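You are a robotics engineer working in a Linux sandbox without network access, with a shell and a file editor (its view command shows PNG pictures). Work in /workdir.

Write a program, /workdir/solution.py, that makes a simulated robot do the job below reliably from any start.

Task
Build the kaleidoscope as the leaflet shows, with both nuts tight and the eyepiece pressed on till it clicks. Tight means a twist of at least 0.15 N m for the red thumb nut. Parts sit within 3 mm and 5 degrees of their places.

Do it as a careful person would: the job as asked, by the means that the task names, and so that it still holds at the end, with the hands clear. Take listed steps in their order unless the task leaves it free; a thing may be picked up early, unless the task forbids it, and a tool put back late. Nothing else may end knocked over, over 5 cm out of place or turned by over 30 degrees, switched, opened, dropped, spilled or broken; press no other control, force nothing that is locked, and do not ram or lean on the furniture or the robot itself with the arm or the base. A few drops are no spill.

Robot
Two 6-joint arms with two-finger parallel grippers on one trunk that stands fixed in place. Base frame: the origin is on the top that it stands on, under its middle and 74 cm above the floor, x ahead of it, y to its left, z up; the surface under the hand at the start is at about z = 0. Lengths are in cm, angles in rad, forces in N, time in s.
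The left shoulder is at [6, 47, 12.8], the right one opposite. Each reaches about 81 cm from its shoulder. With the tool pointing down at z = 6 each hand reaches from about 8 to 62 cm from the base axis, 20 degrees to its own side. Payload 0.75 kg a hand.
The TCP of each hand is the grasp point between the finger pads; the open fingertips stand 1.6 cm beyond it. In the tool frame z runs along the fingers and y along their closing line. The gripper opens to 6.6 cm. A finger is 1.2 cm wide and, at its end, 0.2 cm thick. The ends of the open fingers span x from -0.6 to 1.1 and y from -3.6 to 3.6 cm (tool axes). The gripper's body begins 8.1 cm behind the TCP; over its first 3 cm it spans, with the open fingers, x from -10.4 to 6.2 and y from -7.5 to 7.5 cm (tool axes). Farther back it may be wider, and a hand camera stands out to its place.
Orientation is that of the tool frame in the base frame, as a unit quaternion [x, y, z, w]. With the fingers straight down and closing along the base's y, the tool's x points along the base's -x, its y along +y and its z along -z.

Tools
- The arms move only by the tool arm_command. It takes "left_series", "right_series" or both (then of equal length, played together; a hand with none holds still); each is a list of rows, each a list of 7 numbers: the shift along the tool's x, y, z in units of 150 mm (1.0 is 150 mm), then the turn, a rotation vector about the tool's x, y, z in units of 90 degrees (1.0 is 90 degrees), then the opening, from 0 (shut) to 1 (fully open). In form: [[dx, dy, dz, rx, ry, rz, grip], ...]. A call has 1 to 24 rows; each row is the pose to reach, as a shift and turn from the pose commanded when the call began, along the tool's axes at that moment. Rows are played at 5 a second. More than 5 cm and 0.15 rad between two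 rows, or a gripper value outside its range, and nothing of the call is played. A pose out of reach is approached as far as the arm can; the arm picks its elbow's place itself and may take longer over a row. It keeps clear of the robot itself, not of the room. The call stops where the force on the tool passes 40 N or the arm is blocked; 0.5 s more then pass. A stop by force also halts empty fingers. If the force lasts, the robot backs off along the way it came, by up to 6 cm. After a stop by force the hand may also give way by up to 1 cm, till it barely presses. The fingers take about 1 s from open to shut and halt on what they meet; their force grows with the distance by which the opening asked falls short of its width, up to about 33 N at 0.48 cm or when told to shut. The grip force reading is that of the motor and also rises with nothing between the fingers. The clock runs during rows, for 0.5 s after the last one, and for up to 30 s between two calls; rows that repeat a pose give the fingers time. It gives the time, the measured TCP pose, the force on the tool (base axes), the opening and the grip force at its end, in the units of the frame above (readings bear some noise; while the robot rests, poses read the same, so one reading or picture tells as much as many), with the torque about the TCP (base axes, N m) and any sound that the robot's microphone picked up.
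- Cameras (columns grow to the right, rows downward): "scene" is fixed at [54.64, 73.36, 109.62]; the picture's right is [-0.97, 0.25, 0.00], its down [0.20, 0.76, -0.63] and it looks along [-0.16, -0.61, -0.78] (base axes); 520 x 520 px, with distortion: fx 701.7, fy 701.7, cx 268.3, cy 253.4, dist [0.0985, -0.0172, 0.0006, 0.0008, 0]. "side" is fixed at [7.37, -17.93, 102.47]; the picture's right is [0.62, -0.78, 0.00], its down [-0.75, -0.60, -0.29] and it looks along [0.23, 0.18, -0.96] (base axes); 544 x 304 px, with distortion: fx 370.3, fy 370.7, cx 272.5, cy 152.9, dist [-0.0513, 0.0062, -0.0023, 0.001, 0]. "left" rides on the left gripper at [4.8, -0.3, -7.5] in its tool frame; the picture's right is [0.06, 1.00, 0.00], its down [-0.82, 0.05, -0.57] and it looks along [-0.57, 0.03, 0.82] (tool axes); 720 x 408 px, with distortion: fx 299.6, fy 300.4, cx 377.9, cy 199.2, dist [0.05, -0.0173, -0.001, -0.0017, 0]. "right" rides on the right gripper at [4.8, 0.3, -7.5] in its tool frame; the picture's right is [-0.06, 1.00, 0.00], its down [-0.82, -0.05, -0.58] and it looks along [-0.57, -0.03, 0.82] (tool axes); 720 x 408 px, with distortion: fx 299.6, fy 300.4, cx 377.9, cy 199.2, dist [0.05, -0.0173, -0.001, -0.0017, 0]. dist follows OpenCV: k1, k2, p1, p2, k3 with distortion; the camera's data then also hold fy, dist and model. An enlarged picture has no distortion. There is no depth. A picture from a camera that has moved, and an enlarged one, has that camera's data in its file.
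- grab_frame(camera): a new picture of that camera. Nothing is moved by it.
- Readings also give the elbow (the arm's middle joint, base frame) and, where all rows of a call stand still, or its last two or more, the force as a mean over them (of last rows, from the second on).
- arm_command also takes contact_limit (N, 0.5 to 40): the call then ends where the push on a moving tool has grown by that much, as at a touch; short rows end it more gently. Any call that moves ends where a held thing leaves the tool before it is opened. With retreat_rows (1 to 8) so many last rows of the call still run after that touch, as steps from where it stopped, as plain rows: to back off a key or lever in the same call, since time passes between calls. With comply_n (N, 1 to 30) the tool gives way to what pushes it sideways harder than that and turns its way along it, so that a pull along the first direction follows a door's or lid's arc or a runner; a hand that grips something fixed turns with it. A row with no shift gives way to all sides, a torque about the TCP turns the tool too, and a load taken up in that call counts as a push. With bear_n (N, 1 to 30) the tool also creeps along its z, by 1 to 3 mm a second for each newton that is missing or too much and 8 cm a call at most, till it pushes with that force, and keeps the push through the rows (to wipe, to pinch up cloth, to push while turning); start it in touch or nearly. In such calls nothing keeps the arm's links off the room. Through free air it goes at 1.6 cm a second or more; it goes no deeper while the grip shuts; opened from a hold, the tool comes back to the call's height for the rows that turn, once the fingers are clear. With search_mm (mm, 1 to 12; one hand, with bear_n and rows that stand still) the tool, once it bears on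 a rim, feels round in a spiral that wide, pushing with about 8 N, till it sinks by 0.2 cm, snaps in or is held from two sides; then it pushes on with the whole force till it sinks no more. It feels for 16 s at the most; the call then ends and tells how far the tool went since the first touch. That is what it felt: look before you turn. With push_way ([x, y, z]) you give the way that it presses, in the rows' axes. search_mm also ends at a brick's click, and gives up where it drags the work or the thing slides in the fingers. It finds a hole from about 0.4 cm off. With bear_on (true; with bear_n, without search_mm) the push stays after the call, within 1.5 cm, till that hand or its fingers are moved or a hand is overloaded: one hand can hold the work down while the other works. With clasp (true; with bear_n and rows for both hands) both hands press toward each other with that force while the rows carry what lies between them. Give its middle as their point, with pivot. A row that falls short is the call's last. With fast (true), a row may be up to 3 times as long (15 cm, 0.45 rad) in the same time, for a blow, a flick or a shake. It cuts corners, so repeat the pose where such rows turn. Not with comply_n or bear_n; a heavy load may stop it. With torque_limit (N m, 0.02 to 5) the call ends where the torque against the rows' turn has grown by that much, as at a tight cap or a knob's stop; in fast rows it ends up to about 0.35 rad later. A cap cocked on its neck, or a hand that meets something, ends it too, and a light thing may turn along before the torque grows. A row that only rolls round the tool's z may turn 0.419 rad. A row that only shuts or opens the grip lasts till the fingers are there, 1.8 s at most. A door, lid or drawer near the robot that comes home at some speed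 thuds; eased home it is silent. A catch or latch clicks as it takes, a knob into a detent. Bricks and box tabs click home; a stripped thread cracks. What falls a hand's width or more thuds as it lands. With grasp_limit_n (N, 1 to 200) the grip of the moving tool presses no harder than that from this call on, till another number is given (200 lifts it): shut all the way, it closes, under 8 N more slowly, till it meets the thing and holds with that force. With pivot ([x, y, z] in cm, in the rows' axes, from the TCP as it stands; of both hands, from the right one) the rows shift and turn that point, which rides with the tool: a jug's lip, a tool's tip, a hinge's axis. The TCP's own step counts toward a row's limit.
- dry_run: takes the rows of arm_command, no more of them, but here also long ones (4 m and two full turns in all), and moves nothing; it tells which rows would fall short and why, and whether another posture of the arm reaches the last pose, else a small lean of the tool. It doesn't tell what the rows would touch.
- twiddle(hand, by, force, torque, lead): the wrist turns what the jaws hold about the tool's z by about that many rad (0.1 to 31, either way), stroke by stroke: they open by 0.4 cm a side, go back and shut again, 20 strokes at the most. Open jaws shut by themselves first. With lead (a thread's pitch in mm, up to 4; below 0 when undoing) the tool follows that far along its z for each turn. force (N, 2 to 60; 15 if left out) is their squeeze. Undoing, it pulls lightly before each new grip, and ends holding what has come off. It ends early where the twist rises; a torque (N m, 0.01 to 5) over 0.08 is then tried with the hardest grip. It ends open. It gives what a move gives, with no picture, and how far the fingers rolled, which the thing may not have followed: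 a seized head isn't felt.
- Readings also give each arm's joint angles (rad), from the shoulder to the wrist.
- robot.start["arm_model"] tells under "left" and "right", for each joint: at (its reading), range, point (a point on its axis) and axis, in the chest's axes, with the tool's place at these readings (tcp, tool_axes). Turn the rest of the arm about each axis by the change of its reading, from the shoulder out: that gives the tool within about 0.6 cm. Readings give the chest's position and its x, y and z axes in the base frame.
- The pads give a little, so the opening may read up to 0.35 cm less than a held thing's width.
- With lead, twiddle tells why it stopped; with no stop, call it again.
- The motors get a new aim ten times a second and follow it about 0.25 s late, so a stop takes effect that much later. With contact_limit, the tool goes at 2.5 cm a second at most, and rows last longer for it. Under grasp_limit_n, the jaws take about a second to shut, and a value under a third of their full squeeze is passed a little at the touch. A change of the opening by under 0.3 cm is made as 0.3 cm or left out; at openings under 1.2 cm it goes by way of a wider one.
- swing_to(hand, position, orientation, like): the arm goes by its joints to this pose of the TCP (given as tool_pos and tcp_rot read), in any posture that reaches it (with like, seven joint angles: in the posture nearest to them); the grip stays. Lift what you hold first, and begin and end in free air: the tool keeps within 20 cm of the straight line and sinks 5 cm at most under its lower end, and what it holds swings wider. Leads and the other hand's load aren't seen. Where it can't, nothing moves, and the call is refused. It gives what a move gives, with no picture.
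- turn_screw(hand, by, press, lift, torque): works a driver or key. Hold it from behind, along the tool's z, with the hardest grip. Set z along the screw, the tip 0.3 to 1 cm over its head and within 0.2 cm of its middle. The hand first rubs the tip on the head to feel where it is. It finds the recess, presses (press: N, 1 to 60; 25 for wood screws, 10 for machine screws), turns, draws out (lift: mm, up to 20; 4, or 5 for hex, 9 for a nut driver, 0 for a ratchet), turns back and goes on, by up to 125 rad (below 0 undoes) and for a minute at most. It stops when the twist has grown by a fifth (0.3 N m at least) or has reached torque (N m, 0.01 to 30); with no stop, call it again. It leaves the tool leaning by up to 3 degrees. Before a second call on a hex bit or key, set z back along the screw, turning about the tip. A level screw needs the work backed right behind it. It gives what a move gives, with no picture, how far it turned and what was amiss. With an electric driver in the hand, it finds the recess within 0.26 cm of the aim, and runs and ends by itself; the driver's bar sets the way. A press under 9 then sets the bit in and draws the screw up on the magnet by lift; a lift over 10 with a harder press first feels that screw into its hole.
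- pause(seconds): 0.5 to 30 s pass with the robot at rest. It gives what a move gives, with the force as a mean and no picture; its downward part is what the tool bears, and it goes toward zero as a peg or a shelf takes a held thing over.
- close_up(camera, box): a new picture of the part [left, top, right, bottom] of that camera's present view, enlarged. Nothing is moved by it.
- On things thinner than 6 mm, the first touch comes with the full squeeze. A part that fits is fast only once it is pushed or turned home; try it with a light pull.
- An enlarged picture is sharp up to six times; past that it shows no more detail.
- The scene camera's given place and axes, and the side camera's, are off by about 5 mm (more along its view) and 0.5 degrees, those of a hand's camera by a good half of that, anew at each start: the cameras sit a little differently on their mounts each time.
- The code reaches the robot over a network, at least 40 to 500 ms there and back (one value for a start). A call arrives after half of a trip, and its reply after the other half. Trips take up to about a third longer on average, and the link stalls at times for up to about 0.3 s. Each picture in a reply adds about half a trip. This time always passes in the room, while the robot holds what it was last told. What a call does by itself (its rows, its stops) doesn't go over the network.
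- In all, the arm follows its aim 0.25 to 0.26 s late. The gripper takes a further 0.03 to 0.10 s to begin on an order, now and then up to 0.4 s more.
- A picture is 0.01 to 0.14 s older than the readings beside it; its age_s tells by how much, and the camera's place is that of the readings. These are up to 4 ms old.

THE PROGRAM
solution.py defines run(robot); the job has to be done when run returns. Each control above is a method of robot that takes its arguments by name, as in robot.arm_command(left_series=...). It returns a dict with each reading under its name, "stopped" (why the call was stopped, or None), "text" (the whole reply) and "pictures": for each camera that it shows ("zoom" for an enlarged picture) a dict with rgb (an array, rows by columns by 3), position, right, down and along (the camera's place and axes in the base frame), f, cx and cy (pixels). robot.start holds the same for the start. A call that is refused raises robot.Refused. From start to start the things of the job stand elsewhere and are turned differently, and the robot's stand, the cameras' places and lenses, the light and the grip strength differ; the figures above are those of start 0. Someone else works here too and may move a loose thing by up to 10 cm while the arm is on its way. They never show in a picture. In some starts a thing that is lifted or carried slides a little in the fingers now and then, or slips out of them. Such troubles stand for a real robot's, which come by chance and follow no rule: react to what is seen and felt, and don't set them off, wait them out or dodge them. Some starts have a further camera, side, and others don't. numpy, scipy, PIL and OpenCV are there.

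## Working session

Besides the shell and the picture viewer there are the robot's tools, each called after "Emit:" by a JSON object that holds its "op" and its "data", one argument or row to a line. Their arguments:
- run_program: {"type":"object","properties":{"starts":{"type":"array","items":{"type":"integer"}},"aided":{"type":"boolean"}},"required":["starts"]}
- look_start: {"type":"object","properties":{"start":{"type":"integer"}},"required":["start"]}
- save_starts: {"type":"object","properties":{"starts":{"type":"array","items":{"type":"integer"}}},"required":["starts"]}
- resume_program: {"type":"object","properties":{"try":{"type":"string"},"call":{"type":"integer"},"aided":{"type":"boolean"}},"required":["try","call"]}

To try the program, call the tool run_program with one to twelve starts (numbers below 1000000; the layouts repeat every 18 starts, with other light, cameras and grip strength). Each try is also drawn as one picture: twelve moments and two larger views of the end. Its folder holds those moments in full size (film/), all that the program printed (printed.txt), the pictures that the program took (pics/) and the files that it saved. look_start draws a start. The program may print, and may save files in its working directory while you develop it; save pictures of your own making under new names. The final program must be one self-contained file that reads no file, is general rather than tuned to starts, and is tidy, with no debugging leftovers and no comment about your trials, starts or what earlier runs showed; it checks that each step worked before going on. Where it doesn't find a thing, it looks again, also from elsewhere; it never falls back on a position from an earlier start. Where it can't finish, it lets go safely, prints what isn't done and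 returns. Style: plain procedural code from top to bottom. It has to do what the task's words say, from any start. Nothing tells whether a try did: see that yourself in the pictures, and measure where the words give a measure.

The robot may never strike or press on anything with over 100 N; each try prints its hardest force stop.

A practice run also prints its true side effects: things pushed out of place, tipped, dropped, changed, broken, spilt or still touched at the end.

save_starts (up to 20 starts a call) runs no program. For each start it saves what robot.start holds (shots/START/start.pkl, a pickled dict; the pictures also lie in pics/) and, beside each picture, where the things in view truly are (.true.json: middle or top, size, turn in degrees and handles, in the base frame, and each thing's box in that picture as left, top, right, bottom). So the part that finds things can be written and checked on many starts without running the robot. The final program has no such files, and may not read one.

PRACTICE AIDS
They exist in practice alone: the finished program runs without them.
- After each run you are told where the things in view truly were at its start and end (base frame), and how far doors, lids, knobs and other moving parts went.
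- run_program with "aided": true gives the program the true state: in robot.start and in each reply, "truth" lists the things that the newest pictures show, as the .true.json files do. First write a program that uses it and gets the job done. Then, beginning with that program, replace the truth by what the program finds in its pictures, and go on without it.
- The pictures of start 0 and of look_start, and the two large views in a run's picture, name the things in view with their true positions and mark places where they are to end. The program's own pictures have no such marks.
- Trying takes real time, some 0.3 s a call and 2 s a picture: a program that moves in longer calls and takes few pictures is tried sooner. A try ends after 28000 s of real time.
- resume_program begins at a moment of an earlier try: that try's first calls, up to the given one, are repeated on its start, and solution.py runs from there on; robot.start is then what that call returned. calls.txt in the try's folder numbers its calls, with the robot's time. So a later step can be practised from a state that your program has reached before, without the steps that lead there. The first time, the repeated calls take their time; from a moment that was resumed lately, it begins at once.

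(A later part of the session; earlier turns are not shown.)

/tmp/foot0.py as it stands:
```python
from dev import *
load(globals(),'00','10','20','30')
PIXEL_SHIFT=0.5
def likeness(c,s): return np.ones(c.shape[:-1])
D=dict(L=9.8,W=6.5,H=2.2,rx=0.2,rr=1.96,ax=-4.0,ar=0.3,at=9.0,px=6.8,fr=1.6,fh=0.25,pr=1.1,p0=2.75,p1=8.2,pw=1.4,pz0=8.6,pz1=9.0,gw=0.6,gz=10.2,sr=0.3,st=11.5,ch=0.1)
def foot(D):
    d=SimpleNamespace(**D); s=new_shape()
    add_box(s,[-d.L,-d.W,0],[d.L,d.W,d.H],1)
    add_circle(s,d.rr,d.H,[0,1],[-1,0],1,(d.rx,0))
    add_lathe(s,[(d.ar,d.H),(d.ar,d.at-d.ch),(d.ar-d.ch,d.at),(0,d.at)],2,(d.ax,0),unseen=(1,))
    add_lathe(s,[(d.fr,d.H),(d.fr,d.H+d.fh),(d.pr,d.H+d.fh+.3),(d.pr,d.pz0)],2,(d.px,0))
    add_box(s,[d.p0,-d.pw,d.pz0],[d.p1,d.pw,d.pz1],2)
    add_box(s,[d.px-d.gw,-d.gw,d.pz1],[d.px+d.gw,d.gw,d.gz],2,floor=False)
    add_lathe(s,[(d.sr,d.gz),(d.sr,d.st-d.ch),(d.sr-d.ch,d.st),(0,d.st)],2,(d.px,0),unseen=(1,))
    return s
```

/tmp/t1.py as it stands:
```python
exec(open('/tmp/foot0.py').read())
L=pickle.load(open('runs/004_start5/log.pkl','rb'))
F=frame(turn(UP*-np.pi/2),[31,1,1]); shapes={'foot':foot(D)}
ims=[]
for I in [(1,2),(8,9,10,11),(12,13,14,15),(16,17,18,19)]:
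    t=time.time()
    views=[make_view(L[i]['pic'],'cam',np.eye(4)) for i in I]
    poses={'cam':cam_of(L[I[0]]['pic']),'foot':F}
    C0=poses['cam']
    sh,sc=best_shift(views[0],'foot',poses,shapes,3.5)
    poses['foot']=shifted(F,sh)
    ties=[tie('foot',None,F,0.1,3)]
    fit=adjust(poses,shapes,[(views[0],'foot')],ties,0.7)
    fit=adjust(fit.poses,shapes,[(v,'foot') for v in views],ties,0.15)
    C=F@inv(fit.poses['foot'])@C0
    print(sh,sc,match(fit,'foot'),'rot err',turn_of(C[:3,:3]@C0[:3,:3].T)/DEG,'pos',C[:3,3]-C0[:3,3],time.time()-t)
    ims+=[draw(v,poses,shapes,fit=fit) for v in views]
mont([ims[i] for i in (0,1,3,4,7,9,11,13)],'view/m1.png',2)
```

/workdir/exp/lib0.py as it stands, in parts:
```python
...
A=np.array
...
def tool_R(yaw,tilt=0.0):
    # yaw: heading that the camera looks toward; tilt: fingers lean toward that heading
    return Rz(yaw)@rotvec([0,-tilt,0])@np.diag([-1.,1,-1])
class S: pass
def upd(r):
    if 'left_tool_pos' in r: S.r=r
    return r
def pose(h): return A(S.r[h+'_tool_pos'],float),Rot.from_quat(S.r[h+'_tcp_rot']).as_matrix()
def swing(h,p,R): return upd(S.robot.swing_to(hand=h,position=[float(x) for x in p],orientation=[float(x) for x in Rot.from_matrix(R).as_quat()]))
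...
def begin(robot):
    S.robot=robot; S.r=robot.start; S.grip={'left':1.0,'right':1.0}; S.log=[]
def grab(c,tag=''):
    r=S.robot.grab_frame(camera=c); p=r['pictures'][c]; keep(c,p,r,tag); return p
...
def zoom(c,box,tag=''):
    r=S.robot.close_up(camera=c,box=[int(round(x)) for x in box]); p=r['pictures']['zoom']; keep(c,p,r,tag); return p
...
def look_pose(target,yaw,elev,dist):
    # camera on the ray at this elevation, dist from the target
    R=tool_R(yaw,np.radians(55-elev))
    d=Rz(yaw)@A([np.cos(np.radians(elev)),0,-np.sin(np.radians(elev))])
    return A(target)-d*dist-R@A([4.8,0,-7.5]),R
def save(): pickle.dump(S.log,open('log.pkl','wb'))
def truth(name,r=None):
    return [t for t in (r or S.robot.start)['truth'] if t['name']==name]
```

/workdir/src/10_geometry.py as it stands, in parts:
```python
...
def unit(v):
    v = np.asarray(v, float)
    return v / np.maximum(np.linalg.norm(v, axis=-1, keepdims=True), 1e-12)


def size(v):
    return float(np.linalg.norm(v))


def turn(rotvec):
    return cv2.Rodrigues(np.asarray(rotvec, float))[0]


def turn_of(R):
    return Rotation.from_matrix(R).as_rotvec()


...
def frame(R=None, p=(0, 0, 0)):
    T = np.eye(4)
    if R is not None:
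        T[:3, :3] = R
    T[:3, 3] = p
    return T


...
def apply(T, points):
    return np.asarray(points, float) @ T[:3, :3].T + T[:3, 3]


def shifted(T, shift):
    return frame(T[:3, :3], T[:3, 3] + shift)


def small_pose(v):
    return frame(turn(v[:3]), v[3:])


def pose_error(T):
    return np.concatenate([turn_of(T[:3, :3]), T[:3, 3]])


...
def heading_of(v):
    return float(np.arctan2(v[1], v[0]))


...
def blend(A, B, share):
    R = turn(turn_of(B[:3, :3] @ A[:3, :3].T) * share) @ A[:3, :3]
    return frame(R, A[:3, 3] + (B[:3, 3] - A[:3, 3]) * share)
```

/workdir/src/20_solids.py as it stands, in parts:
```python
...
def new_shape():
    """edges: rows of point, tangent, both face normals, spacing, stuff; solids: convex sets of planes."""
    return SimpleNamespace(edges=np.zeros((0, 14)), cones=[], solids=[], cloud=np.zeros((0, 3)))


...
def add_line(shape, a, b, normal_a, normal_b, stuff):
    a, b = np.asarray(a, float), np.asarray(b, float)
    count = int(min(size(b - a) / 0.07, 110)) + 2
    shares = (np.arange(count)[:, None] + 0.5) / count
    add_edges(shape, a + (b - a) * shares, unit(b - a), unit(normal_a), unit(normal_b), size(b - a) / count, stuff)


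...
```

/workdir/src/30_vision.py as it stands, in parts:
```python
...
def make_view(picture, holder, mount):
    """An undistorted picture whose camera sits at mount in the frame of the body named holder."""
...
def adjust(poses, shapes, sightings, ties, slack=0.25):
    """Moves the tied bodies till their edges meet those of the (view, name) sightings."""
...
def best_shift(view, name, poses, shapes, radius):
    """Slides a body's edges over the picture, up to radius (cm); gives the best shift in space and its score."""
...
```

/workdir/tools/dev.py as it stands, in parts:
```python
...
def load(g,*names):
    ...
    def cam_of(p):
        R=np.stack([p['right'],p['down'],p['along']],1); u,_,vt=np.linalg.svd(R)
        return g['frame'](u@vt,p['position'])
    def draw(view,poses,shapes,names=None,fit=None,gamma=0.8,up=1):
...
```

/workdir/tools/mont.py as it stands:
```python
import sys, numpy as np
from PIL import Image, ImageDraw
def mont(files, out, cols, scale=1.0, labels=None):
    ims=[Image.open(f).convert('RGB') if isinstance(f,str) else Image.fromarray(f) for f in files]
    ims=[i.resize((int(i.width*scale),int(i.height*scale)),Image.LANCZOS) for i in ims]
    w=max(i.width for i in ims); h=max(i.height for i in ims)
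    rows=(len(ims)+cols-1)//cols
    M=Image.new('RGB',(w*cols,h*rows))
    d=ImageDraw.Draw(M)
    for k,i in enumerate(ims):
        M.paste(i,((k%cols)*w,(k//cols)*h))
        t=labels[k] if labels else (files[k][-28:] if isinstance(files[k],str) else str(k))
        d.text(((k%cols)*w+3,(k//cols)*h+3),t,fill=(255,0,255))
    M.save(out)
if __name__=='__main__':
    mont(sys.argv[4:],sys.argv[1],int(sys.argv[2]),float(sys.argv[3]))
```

View /workdir/view/m1.png

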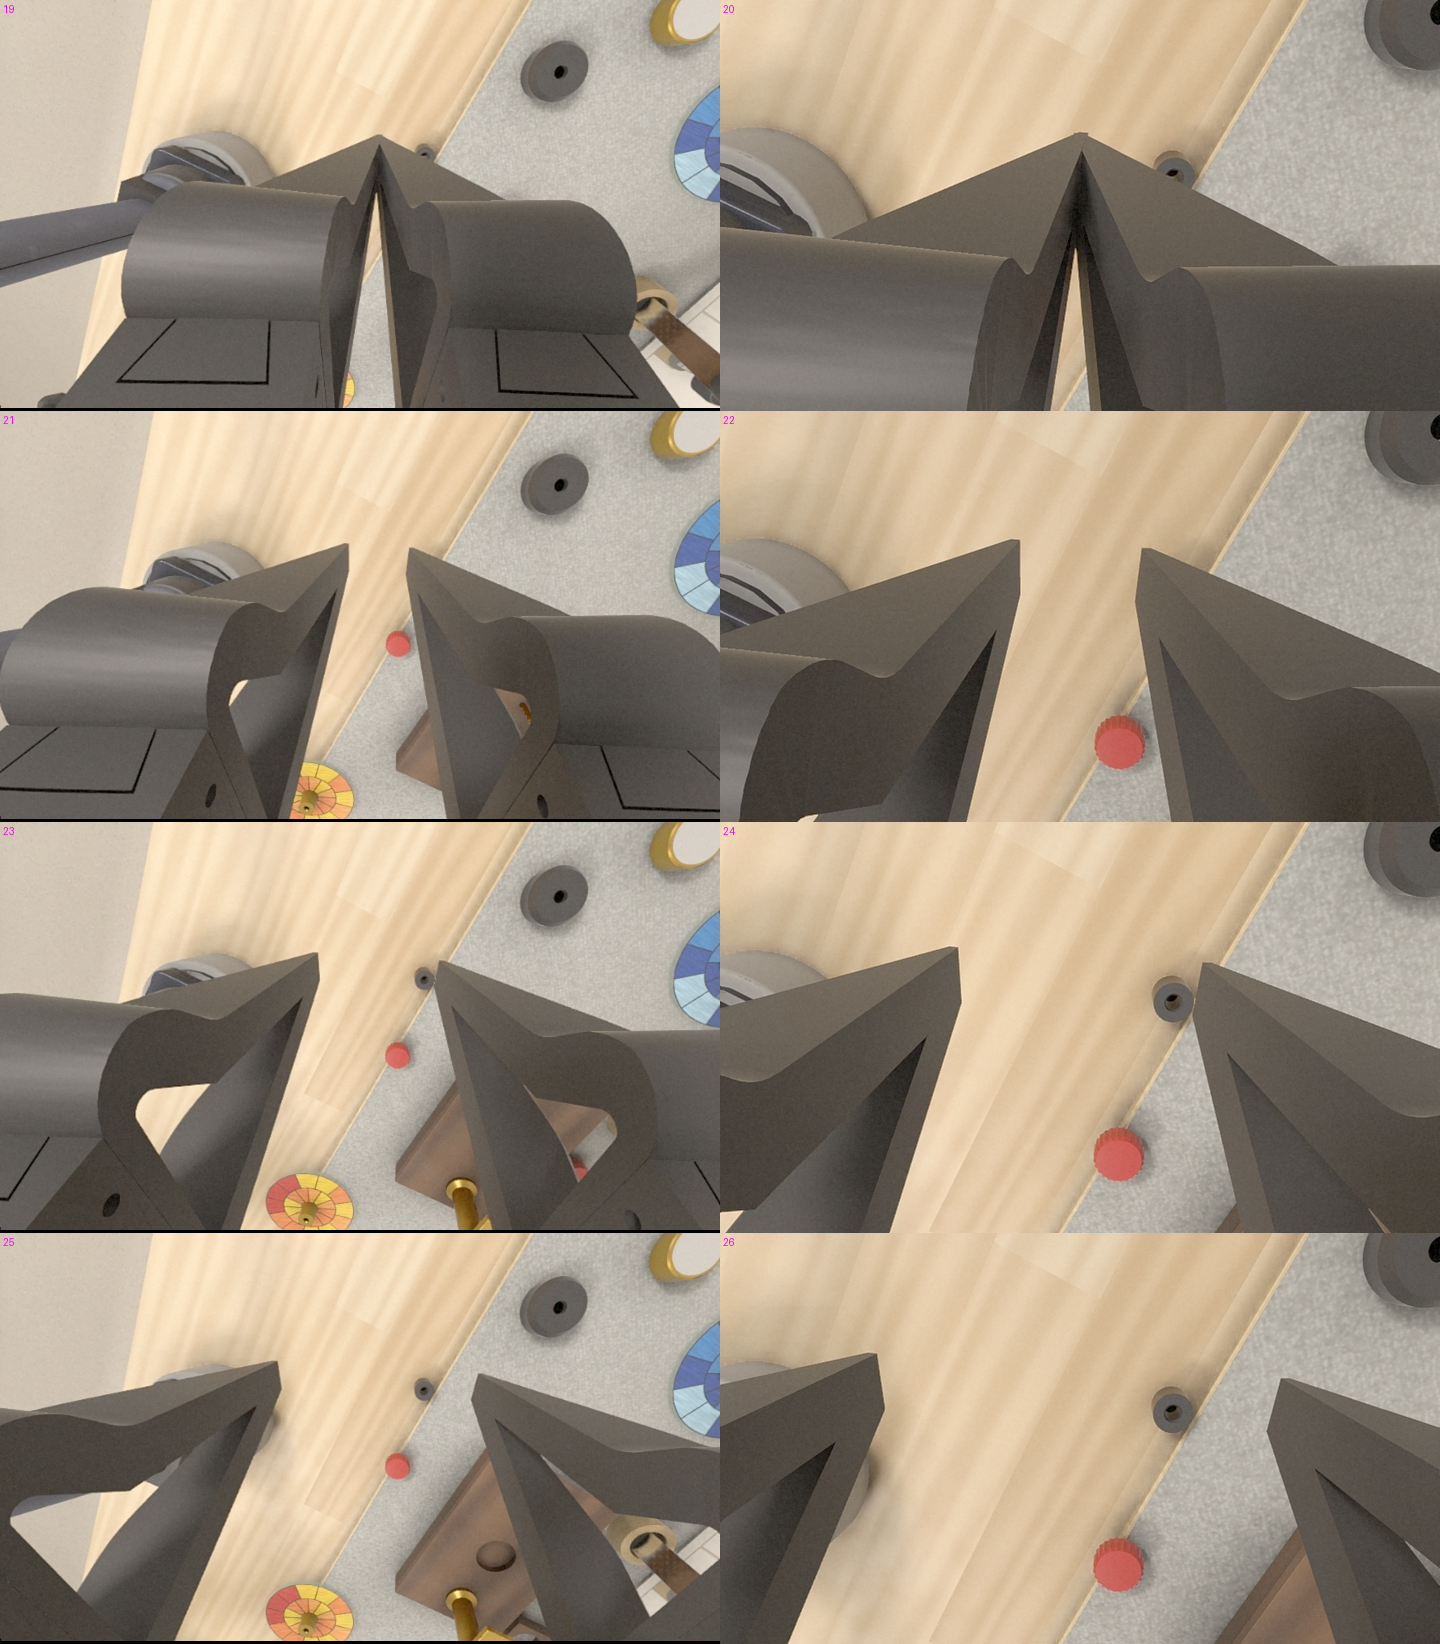

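```bash
cd /workdir; echo $PYTHONPATH; cat > py <<'E'
#!/bin/bash
cd /workdir; OMP_NUM_THREADS=1 OPENBLAS_NUM_THREADS=1 PYTHONPATH=/workdir/tools:$PYTHONPATH exec python3 "$@"
E
chmod +x py; ./py /tmp/t1.py
```

```text
[-0.346 -0.583 -0.159] 0.7879746564470731 (0.8132510223660766, 158.43097838923967) rot err [ 0.058  0.27  -0.123] pos [0.809 0.614 0.398] 0.09458708763122559
[-0.217 -1.475 -0.962] 0.6503032394640406 (0.5879114830919665, 282.90221685684776) rot err [-2.955 -2.773  5.477] pos [-0.12  -0.033 -0.249] 0.10819172859191895
[-0.642 -0.583 -0.742] 0.6763075792733478 (0.6270230542106099, 302.4684138003903) rot err [-1.929 -2.517  4.916] pos [ 0.251 -0.151 -0.365] 0.11395883560180664
[ 0.79  -0.682 -0.038] 0.6218275832849728 (0.6885635752501931, 331.8911187667094) rot err [-3.618 -4.297  6.112] pos [0.296 0.097 0.018] 0.11599493026733398
```

View /workdir/view/m1.png

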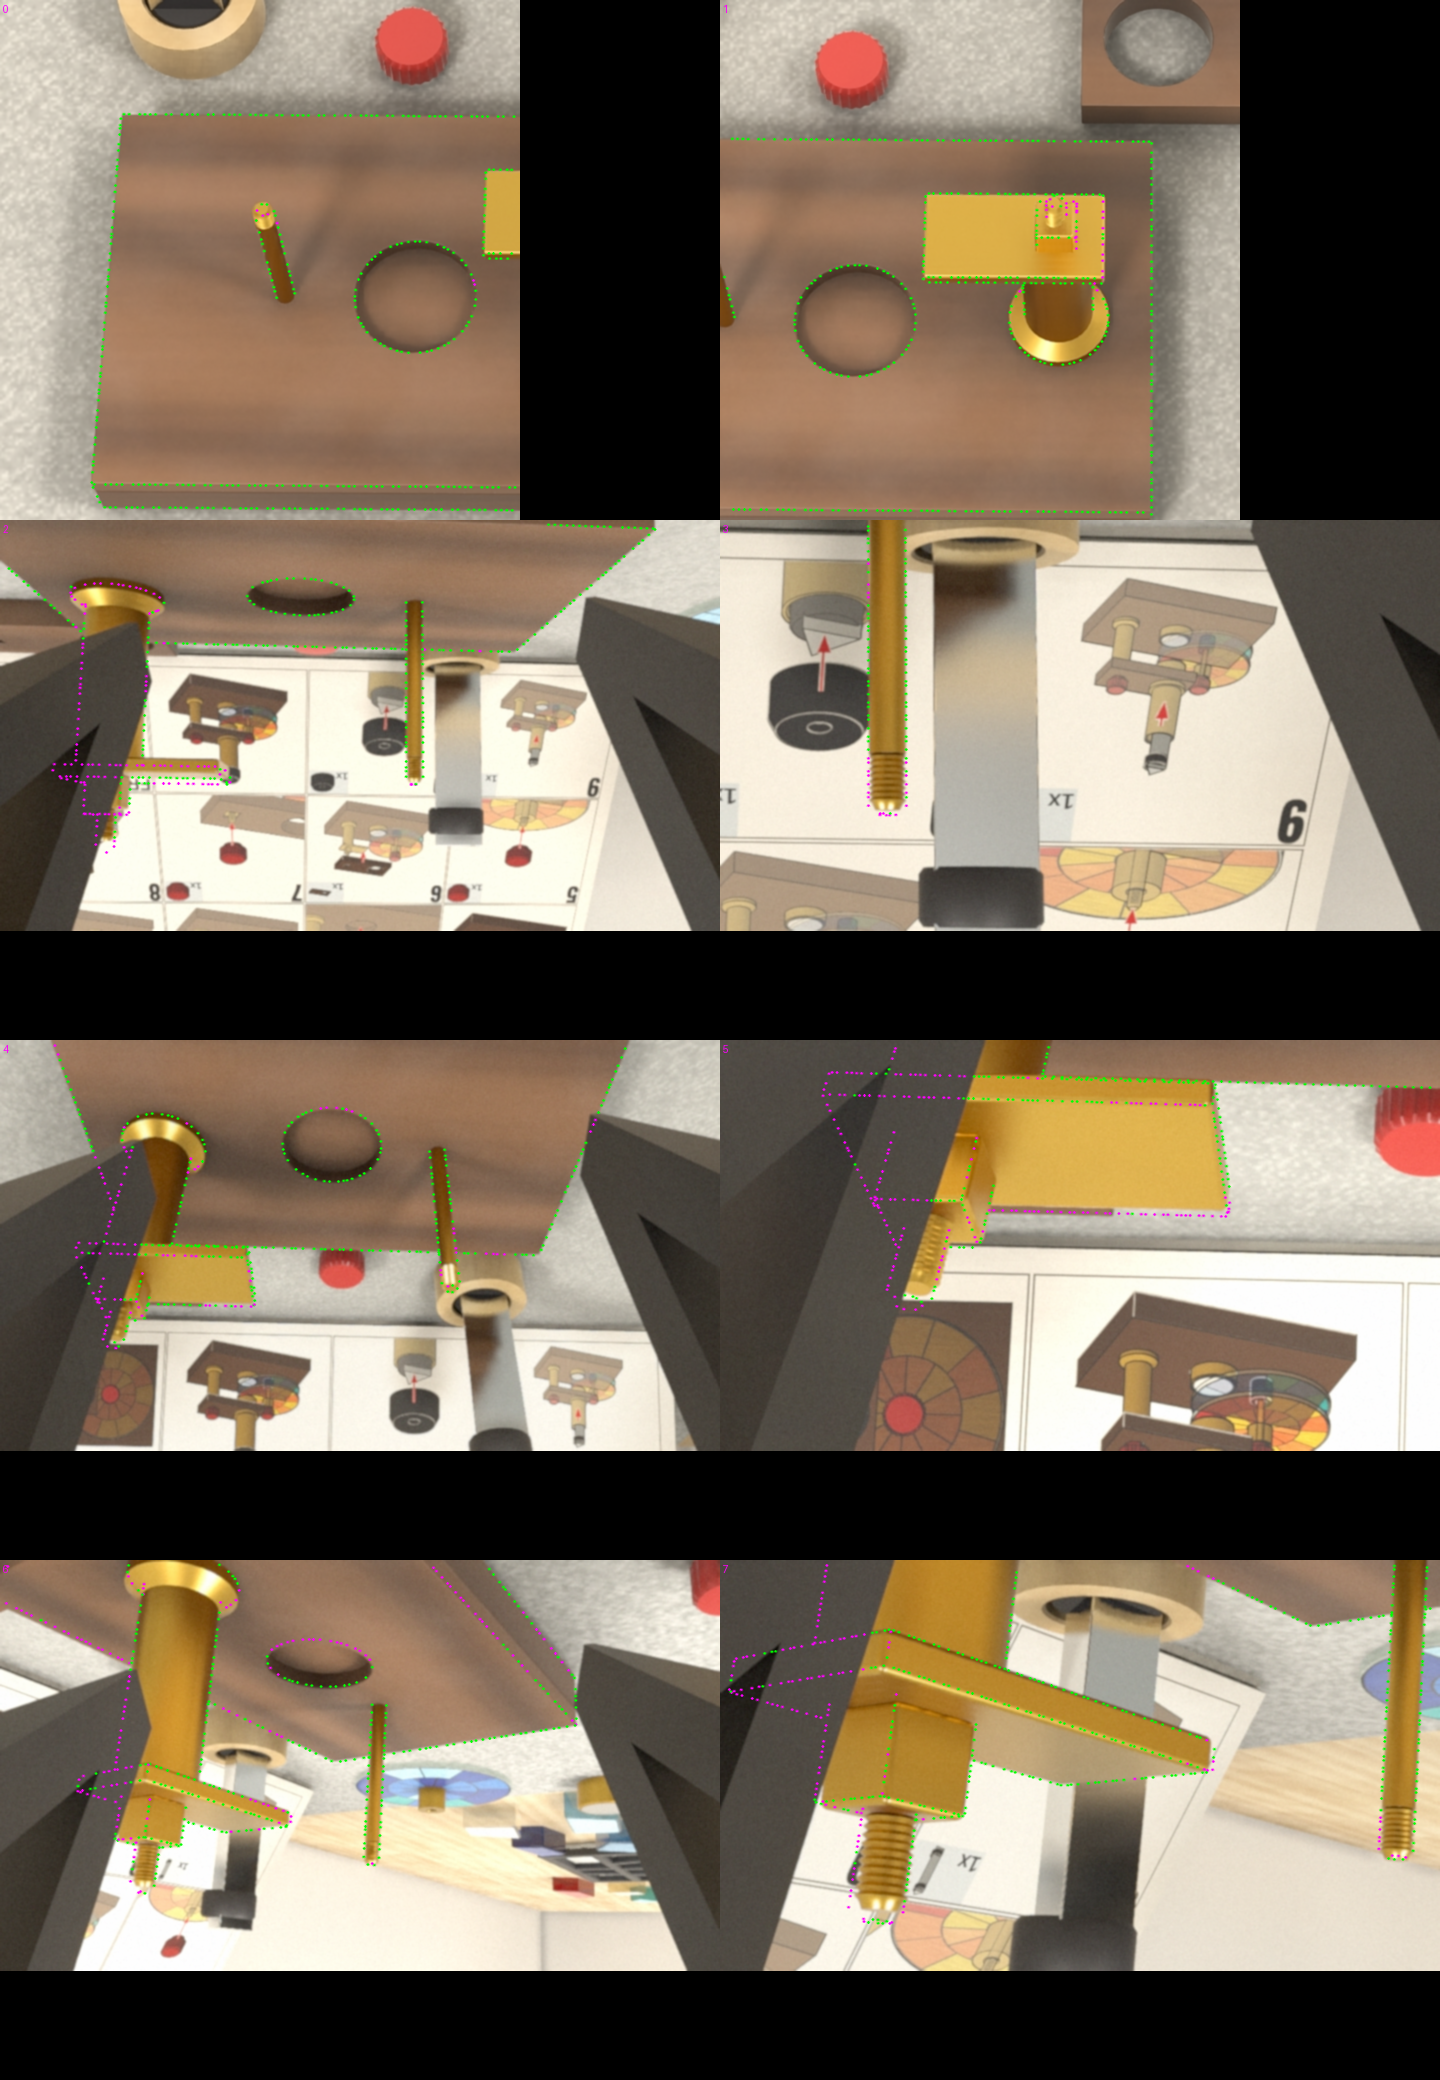

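```bash
cd /workdir; cat > tools/geocal.py <<'E'
# joint fit of shape dimensions and poses. shots: list of dict(poses, sightings, ties, build(D)->shapes)
import numpy as np
from scipy.spatial import cKDTree
def geocal(g,D,free,shots,slacks=(0.1,0.05,0.03,0.02,0.015),sig=0.3,verbose=True):
    D=dict(D); D0=dict(D); G=g
    for slack in slacks:
        Hd=np.eye(len(free))/sig**2; bd=np.array([(D0[k]-D[k])/sig**2 for k in free]); back=[]; cache={}; sup=[];rs=[]
        for sh in shots:
            key=sh.get('key',id(sh))
            if key not in cache:
                base=sh['build'](D); pert=[]
                for k in free:
                    for eps in (1e-4,-1e-4):
                        p=sh['build']({**D,k:D[k]+eps})
                        if all(len(p[n].edges)==len(base[n].edges) for n in base): break
                    pert.append((eps,p))
                cache[key]=(base,pert)
            base,pert=cache[key]; poses=sh['poses']
            names=list(dict.fromkeys(t.name for t in sh['ties'])); slots={n:slice(6*k,6*k+6) for k,n in enumerate(names)}; c=6*len(names); n=c+len(free)
            H=np.eye(n)*1e-6; b=np.zeros(n)
            for view,name in sh['sightings']:
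                s=G['edge_samples'](view,name,poses,base,6)
                if len(s.points)==0: continue
                G['find_edges'](s,slack); r,w,Jb,Jh=G['edge_residuals'](s,poses,slack)
                sup+=list(s.support); rs+=list((r/s.scale)[s.support>.6])
                eye=(G['inv'](poses[name])@poses[view.holder]@view.mount)[:3,3]
                rows=np.vstack([base[name].edges,G['cone_outlines'](base[name],eye)])[:,:3]
                idx=cKDTree(rows).query(s.points)[1]
                J=np.zeros((len(r),n))
                for nm,j in((name,Jb),(view.holder,Jh)):
                    if nm in slots: J[:,slots[nm]]+=j
                for k,(eps,p) in enumerate(pert):
                    rr=np.vstack([p[name].edges,G['cone_outlines'](p[name],eye)])[:,:3]
                    if len(rr)==len(rows): J[:,c+k]=(Jb[:,3:]*(rr[idx]-rows[idx])/eps).sum(1)
                H+=J.T@(J*w[:,None]); b+=J.T@(r*w)
            for t in sh['ties']:
                an=np.eye(4) if t.anchor is None else poses[t.anchor]
                J=np.zeros((6,n)); J[:,slots[t.name]]=np.eye(6)
                if t.anchor in slots: J[:,slots[t.anchor]]=-G['adjoint'](G['inv'](poses[t.name])@an)
                H+=J.T@t.weight@J; b-=J.T@t.weight@G['pose_error'](G['inv'](an@t.relative)@poses[t.name])
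            Hi=np.linalg.inv(H[:c,:c]); Hd+=H[c:,c:]-H[c:,:c]@Hi@H[:c,c:]; bd+=b[c:]-H[c:,:c]@Hi@b[:c]
            back.append((Hi,H[:c,c:],b[:c],slots))
        d=np.linalg.solve(Hd,bd); sd=np.sqrt(np.diag(np.linalg.inv(Hd)))
        for k,x in zip(free,d): D[k]+=x
        for sh,(Hi,Hc,b,slots) in zip(shots,back):
            st=Hi@(b-Hc@d); sh['poses']={n:(T@G['small_pose'](st[slots[n]]) if n in slots else T) for n,T in sh['poses'].items()}
        if verbose: print('slack',slack,'support %.3f rms %.4f maxstep %.3f'%(np.mean(sup),np.sqrt(np.mean(np.square(rs))),np.abs(d).max()))
    print(', '.join('%s=%.3f(%.3f)'%(k,D[k],s) for k,s in zip(free,sd)))
    return D
E
cat > /tmp/f1.py <<'E'
from dev import *
load(globals(),'00','10','20','30')
PIXEL_SHIFT=0.5
L=pickle.load(open('runs/005_start5/log.pkl','rb'))
def tool(rd,h): return frame(Rotation.from_quat(rd[h+'_tcp_rot']).as_matrix(),rd[h+'_tool_pos'])
M={h:[] for h in HANDS}
for s in range(18):
    d=pickle.load(open(f'shots/{s}/start.pkl','rb'))
    for h in HANDS: M[h].append(inv(tool(d,h))@cam_of(d['pictures'][h]))
for h in HANDS: print(h,np.mean(M[h],0).round(4),np.std(M[h],0).max())
m=np.mean(M['left'],0)
def tri(obs):
    Hm=np.zeros((3,3));b=np.zeros(3)
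    for i,sgn,u,v in obs:
        p=L[i]['pic']; gap=L[i]['read']['left_finger_gap']
        r=unit(m[:3,:3]@[(u-p['cx'])/p['f'],(v-p['cy'])/p['f'],1]); o=m[:3,3]-[0,sgn*gap/2,0]
        P=np.eye(3)-np.outer(r,r); Hm+=P; b+=P@o
    return np.linalg.solve(Hm,b)
for n,o in dict(Al=[(22,-1,300,129),(26,-1,157,121)],Ar=[(22,1,422,137),(26,1,561,145)],Bl=[(22,-1,300,184),(26,-1,165,176)],Br=[(22,1,415,190),(26,1,547,198)],
   Cl=[(22,-1,292,128),(26,-1,148,120)],Cr=[(22,1,431,137),(26,1,570,146)],Vl=[(22,-1,276,219),(26,-1,116,208)],Vr=[(22,1,439,226),(26,1,595,236)],
   Nl=[(22,-1,167,267),(24,-1,28,260)],Nr=[(22,1,575,288),(24,1,690,293)]).items(): print(n,tri(o))
# the rounded shoulder and the holes in the full pictures
for n,o in dict(hole_l=[(21,-1,211,385),(23,-1,112,382)],sq=[(19,-1,270,321),(21,-1,156,319)],sq2=[(19,-1,269,383),(21,-1,134,380)],in_l=[(21,-1,206,315),(23,-1,104,316)],out_l=[(19,-1,125,318),(21,-1,5,312)]).items(): print(n,tri(o))
print(L[22]['pic']['f'],L[22]['pic']['cx'],L[22]['pic']['cy'])
E
./py /tmp/f1.py
```

```text
left [[ 0.061 -0.817 -0.573  4.771]
 [ 0.998  0.05   0.035 -0.276]
 [-0.    -0.575  0.819 -7.604]
 [ 0.     0.     0.     1.   ]] 0.05270300716594123
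right [[-0.06  -0.817 -0.573  4.735]
 [ 0.998 -0.049 -0.035  0.29 ]
 [ 0.    -0.575  0.819 -7.523]
 [ 0.     0.     0.     1.   ]] 0.044526801977181174
Al [0.821 0.009 1.766]
Ar [0.817 0.004 1.738]
Bl [-0.179  0.014  1.774]
Br [-0.154 -0.003  1.707]
Cl [ 0.851 -0.116  1.714]
Cr [0.824 0.149 1.721]
Vl [ 0.16  -0.199  0.041]
Vr [ 0.205  0.172 -0.056]
Nl [ 2.112 -0.519 -3.971]
Nr [ 1.744  0.754 -3.479]
hole_l [ 1.306 -0.801 -6.164]
sq [ 2.259 -1.099 -6.029]
sq2 [ 2.266 -0.955 -6.542]
in_l [ 1.926 -0.865 -5.793]
out_l [ 2.326 -2.31  -6.072]
608.8 358.7 263.7
```

```bash
cd /workdir; cat > /tmp/f2.py <<'E'
from dev import *
from geocal import geocal
load(globals(),'00','10','20','30')
PIXEL_SHIFT=0.5
def likeness(c,s): return 1/(1+np.exp(np.clip((c.mean(-1)-80)/12,-30,30)))
L=pickle.load(open('runs/005_start5/log.pkl','rb'))
def tool(rd,h): return frame(Rotation.from_quat(rd[h+'_tcp_rot']).as_matrix(),rd[h+'_tool_pos'])
D=dict(xa=0.9,xb=-0.12,yc=0.13,sn=0.2,sf=0.42,si=0.112,so=0.38,y0=0.0,zt=1.6,vx=0.25,vz=-0.1,snO=0.2)
def fingers(D,gap):
    d=SimpleNamespace(**D); s=new_shape()
    for sg in(-1,1):
        def P(x,y,z): return np.array([x,sg*(gap/2+d.y0+y),z])
        inner=[0,-sg,-d.si]; near=[1,0,d.sn]; far=[-1,0,d.sf]; outer=[0,sg,d.so]
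        add_line(s,P(d.xa,0,d.zt),P(d.xb,0,d.zt),inner,UP,0)
        add_line(s,P(d.xa,0,d.zt),P(d.xa,d.yc,d.zt),near,UP,0)
        l=3.5
        add_line(s,P(d.xa,d.yc,d.zt),P(d.xa+d.snO*l,d.yc+d.so*l,d.zt-l),near,outer,0)
        l=4.5
        add_line(s,P(d.xb,0,d.zt),P(d.xb-d.sf*l,d.si*l,d.zt-l),far,inner,0)
        l=3
        add_line(s,P(d.xa,0,d.zt),P(d.xa+d.sn*l,d.si*l,d.zt-l),near,inner,0)
    return s
shots=[]
def shot(pics,h,rd):
    m=inv(tool(rd,h))@cam_of(pics[0][0])
    names=['f%d'%k for k in range(len(pics))]; gaps=[g for _,g in pics]
    poses={'cam':m,**{n:np.eye(4) for n in names}}
    build=lambda D:{n:fingers(D,g) for n,g in zip(names,gaps)}
    si=[(make_view(p,'cam',np.eye(4)),n) for (p,_),n in zip(pics,names)]
    ties=[tie('cam',None,m,0.35*DEG,[.2,.2,.4])]
    sh,sc=best_shift(*si[-1],poses,build(D),0.8); poses['cam']=shifted(m,-sh)
    fit=adjust(poses,build(D),si,ties,0.25)
    return dict(poses=fit.poses,sightings=si,ties=ties,build=build,m=m)
shots.append(shot([(L[i]['pic'],L[i]['read']['left_finger_gap']) for i in range(21,27)],'left',L[21]['read']))
free=['xa','xb','yc','sn','sf','si','so','y0','snO']
D=geocal(globals(),D,free,shots,(0.1,0.05,0.03,0.02,0.015),0.1)
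for s in range(18):
    d=pickle.load(open(f'shots/{s}/start.pkl','rb'))
    for h in HANDS:
        x=shot([(d['pictures'][h],d[h+'_finger_gap'])],h,d); x['key']='a%.2f'%d[h+'_finger_gap']; shots.append(x)
D=geocal(globals(),D,free,shots,(0.05,0.03,0.02,0.015,0.015),0.1)
E=np.array([pose_error(inv(s['m'])@s['poses']['cam']) for s in shots]); E[:,:3]/=DEG
print(E[:9]); print(E.mean(0),E.std(0)); print(np.mean([s['poses']['cam'][:3,3]-s['m'][:3,3] for s in shots],0))
s=shots[0]
mont([draw(s['sightings'][k][0],s['poses'],s['build'](D),[s['sightings'][k][1]],gamma=.6) for k in(1,5)]+[draw(shots[k]['sightings'][0][0],shots[k]['poses'],shots[k]['build'](D),['f0'],gamma=.6) for k in(1,2)],'view/m1.png',2)
E
./py /tmp/f2.py
```

```text
slack 0.1 support 0.909 rms 0.0230 maxstep 0.067
slack 0.05 support 0.903 rms 0.0094 maxstep 0.019
slack 0.03 support 0.898 rms 0.0073 maxstep 0.011
slack 0.02 support 0.890 rms 0.0066 maxstep 0.017
slack 0.015 support 0.886 rms 0.0061 maxstep 0.011
xa=0.893(0.068), xb=-0.124(0.068), yc=0.139(0.021), sn=0.191(0.007), sf=0.364(0.013), si=0.102(0.004), so=0.447(0.023), y0=-0.003(0.006), snO=0.198(0.010)
slack 0.05 support 0.895 rms 0.0107 maxstep 0.064
slack 0.03 support 0.884 rms 0.0079 maxstep 0.008
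slack 0.02 support 0.877 rms 0.0072 maxstep 0.014
slack 0.015 support 0.877 rms 0.0070 maxstep 0.008
slack 0.015 support 0.876 rms 0.0070 maxstep 0.007
xa=0.884(0.035), xb=-0.139(0.035), yc=0.104(0.011), sn=0.190(0.002), sf=0.351(0.006), si=0.095(0.003), so=0.438(0.017), y0=0.006(0.005), snO=0.200(0.005)
[[ 0.236 -0.131 -0.251  0.012  0.025 -0.189]
 [ 0.194  0.207 -0.032  0.118 -0.404  0.742]
 [ 0.002 -0.035  0.06   0.008  0.181 -0.155]
 [-0.101  0.015  0.349  0.173 -0.03  -0.37 ]
 [ 0.006 -0.105  0.235 -0.34  -0.019  0.344]
 [ 0.075  0.034 -0.139 -0.001 -0.118  0.229]
 [-0.023 -0.233  0.076 -0.216  0.188  0.22 ]
 [ 0.228  0.087 -0.025  0.126 -0.248 -0.193]
 [ 0.086 -0.25  -0.175 -0.078 -0.058 -0.147]]
[ 0.001 -0.021  0.027 -0.017 -0.017  0.079] [0.134 0.171 0.173 0.174 0.162 0.317]
[-0.031 -0.017  0.074]
```

View /workdir/view/m1.png

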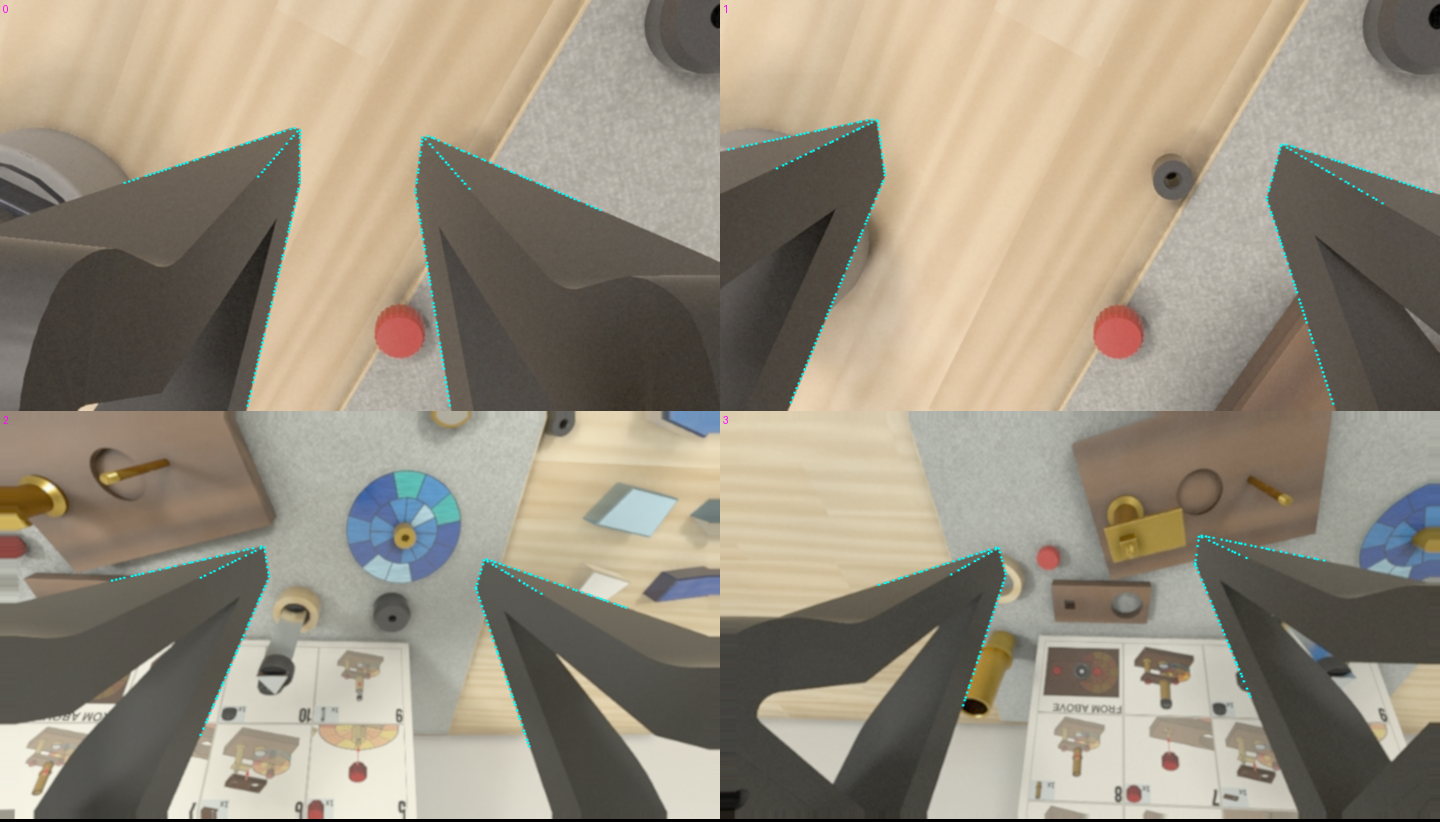

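```bash
cd /workdir
cat > src/40_arm.py <<'E'

# ---------------------------------------------------------------- the arms

def turn_z(a):
    c, s = np.cos(a), np.sin(a)
    return np.array([[c, -s, 0], [s, c, 0], [0, 0, 1]])


def turn_y(a):
    c, s = np.cos(a), np.sin(a)
    return np.array([[c, 0, s], [0, 1, 0], [-s, 0, c]])


def joints_for(arm, T):
    """Waist, shoulder, elbow, forearm roll, wrist pitch and wrist roll for a tool pose, elbow up."""
    to_wrist = T[:3, 3] - T[:3, 2] * arm.lengths[2] - arm.shoulder
    upper, fore = arm.lengths[:2]
    bend = np.arccos(np.clip((to_wrist @ to_wrist - upper ** 2 - fore ** 2) / (2 * upper * fore), -1, 1))
    waist = heading_of(to_wrist)
    pitch = np.arctan2(size(to_wrist[:2]), to_wrist[2]) - np.arctan2(fore * np.sin(bend), upper + fore * np.cos(bend))
    W = (turn_z(waist) @ turn_y(pitch + bend)).T @ T[:3, :3]
    return np.array([waist, pitch, bend, np.arctan2(W[1, 2], W[0, 2]), np.arccos(np.clip(W[2, 2], -1, 1)), np.arctan2(W[2, 1], -W[2, 0])])


def links_at(arm, q):
    """The elbow, the wrist, the six joint axes and the tool pose."""
    waist = turn_z(q[0])
    fore = waist @ turn_y(q[1] + q[2])
    rolled = fore @ turn_z(q[3])
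    R = rolled @ turn_y(q[4]) @ turn_z(q[5])
    elbow = arm.shoulder + (waist @ turn_y(q[1]))[:, 2] * arm.lengths[0]
    wrist = elbow + fore[:, 2] * arm.lengths[1]
    axes = np.array([UP, waist[:, 1], waist[:, 1], fore[:, 2], rolled[:, 1], R[:, 2]])
    return elbow, wrist, axes, frame(R, wrist + R[:, 2] * arm.lengths[2])


def new_arm(start, hand):
    model = start["arm_model"][hand]
    chest = frame(np.array(start["chest axes"]).T, start["chest position"])
    points = apply(chest, np.array(model["point"])[[1, 3, 5]].tolist() + [model["tcp"]])
    arm = SimpleNamespace(hand=hand, shoulder=points[0], lengths=np.linalg.norm(np.diff(points, axis=0), axis=1))
    q = joints_for(arm, frame(chest[:3, :3] @ np.array(model["tool_axes"]).T, points[3]))
    moving = [0, 1, 3, 4, 5, 6]
    signs = np.sign((links_at(arm, q)[2] * (np.array(model["axis"])[moving] @ chest[:3, :3].T)).sum(1))
    arm.limits = np.sort(q[:, None] + signs[:, None] * (np.array(model["range"]) - np.array(model["at"])[:, None])[moving], axis=1)
    return arm

E
cat > /tmp/t.py <<'E'
from dev import *
load(globals(),'00','10','40')
for s in (0,4):
  d=pickle.load(open(f'shots/{s}/start.pkl','rb'))
  for h in HANDS:
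    a=new_arm(d,h); T=frame(Rotation.from_quat(d[h+'_tcp_rot']).as_matrix(),d[h+'_tool_pos']); q=joints_for(a,T)
    print(a.shoulder,a.lengths,a.limits.T,q,d[h+'_joint angles'],links_at(a,q)[0],d[h+'_elbow'],np.abs(links_at(a,q)[3]-T).max())
E
./py /tmp/t.py
cat > exp/e4.py <<'E'
def read(h): return frame(Rotation.from_quat(S.r[h+'_tcp_rot']).as_matrix(),S.r[h+'_tool_pos'])
def cmd_to(h,T,hold=0,step=3.0,tag=''):
    C=S.cmd[h]; n=int(max(1,np.ceil(size(T[:3,3]-C[:3,3])/step),np.ceil(size(turn_of(C[:3,:3].T@T[:3,:3]))/0.12)))
    rows=[]
    for k in range(1,n+1):
        e=pose_error(inv(C)@blend(C,T,k/n)); rows.append([float(x) for x in [*e[3:]/15,*e[:3]/(np.pi/2),1.0]])
    rows+=[rows[-1]]*hold
    r=upd(S.robot.arm_command(**{h+'_series':rows})); S.cmd[h]=T
    S.mv.append(dict(h=h,cmd=T,read=read(h),q=r[h+'_joint angles'],t=r['t'],tag=tag,stopped=r['stopped'],force=r[h+'_contact_force']))
def run(robot):
    begin(robot); S.cmd={}; S.mv=[]
    rng=np.random.default_rng(1)
    F=A(truth('kaleidoscope foot')[0]['centre'])
    for h,sg in (('left',1),('right',-1)):
        S.cmd[h]=frame(tool_R(-0.5*sg),[25,35*sg,28]); swing(h,S.cmd[h][:3,3],S.cmd[h][:3,:3])
    for h,sg in (('left',1),('right',-1)):
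        arm=new_arm(robot.start,h); n=0; home=S.cmd[h]
        while n<26:
            yaw=rng.uniform(-2.6,2.6); el=rng.uniform(15,75); dist=rng.uniform(20,34)
            p,R=look_pose(F+[0,0,-1]+rng.normal(0,1.5,3),yaw,el,dist); R=R@turn([rng.normal(0,.15),0,0]); T=frame(R,p); q=joints_for(arm,T)
            if p[2]<17 or p[0]>38 or p[0]<12 or q[2]<.5 or not .4<q[4]<2.0 or abs(q[3])>1.5 or abs(q[5])>2.6: continue
            if any((lambda T:T[0,3]>44 and T[2,3]<30)(T@frame(None,o)) for o in([-11,0,-12],[6,0,-8])): continue
            if n and abs(q[5]-q5)>1.6: continue
            q5=q[5]; n+=1
            cmd_to(h,T,tag='big')
            pic=grab(h,'cal'); S.log[-1]['mv']=len(S.mv)-1
            zoom(h,[378-170,170-96,378+170,170+96],'cal')
        p,R=look_pose(F+[0,0,-1],-0.9*sg,55,21); T=frame(R,p)
        cmd_to(h,blend(S.cmd[h],frame(tool_R(0),[28,10*sg,25]),1)); cmd_to(h,T,tag='big')
        for k in range(70):
            amp=[0.1,0.3,0.8][k%3 if k<45 else 0]
            N=S.cmd[h]@small_pose(np.concatenate([rng.normal(0,amp*0.03,3),rng.normal(0,amp,3)]))
            N=blend(N,T,0.1)
            cmd_to(h,N,hold=[0,3][k%2],tag='walk')
            if k<24: zoom(h,[378-200,170-113,378+200,170+113],'walk'); S.log[-1]['mv']=len(S.mv)-1
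            if k%10==9: cmd_to(h,N,hold=8,tag='rest')
        cmd_to(h,home,tag='big')
    save(); pickle.dump((S.mv,{k:v for k,v in robot.start.items() if k!='pictures'}),open('mv.pkl','wb'))
E
cat src/00*.py src/10*.py src/40*.py exp/lib0.py exp/e4.py > solution.py
```

```text
[ 6.01 47.01 12.8 ] [30.583 30.001 19.972] [[-3.054 -1.619 -0.161 -3.054 -1.833 -3.055]
 [ 3.054  1.418  2.911  3.055  2.199  3.053]] [-0.91   0.496  0.957  0.001  1.703 -0.904] [0.909, 0.302, 0.0, 1.152, 0.0, 1.703, 0.904] [14.937 35.524 39.701] [15.0, 35.49, 39.71] 1.7763568394002505e-15
[  6.01 -46.99  12.8 ] [30.585 30.006 19.972] [[-3.054 -1.62  -0.161 -3.055 -1.833 -3.053]
 [ 3.055  1.417  2.911  3.054  2.199  3.055]] [ 0.887  0.367  1.14  -0.001  1.649  0.882] [0.887, 0.171, 0.0, 1.333, 0.0, 1.649, 0.881] [ 12.942 -38.493  41.351] [13.0, -38.51, 41.31] 7.105427357601002e-15
[ 5.961 47.012 12.81 ] [30.593 29.995 19.972] [[-3.054 -1.619 -0.161 -3.054 -1.833 -3.055]
 [ 3.055  1.418  2.911  3.055  2.199  3.054]] [-0.861  0.21   1.137  0.     1.807 -0.858] [0.86, 0.014, 0.0, 1.332, 0.0, 1.81, 0.859] [10.127 42.168 42.728] [10.1, 42.22, 42.7] 7.105427357601002e-15
[  5.999 -46.988  12.81 ] [30.581 30.007 19.973] [[-3.054 -1.619 -0.161 -3.055 -1.833 -3.054]
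 [ 3.055  1.417  2.911  3.054  2.199  3.055]] [0.936 0.646 0.729 0.001 1.782 0.932] [0.935, 0.45, 0.0, 0.925, 0.003, 1.784, 0.932] [ 16.908 -32.171  37.237] [16.91, -32.19, 37.19] 1.4210854715202004e-14
```

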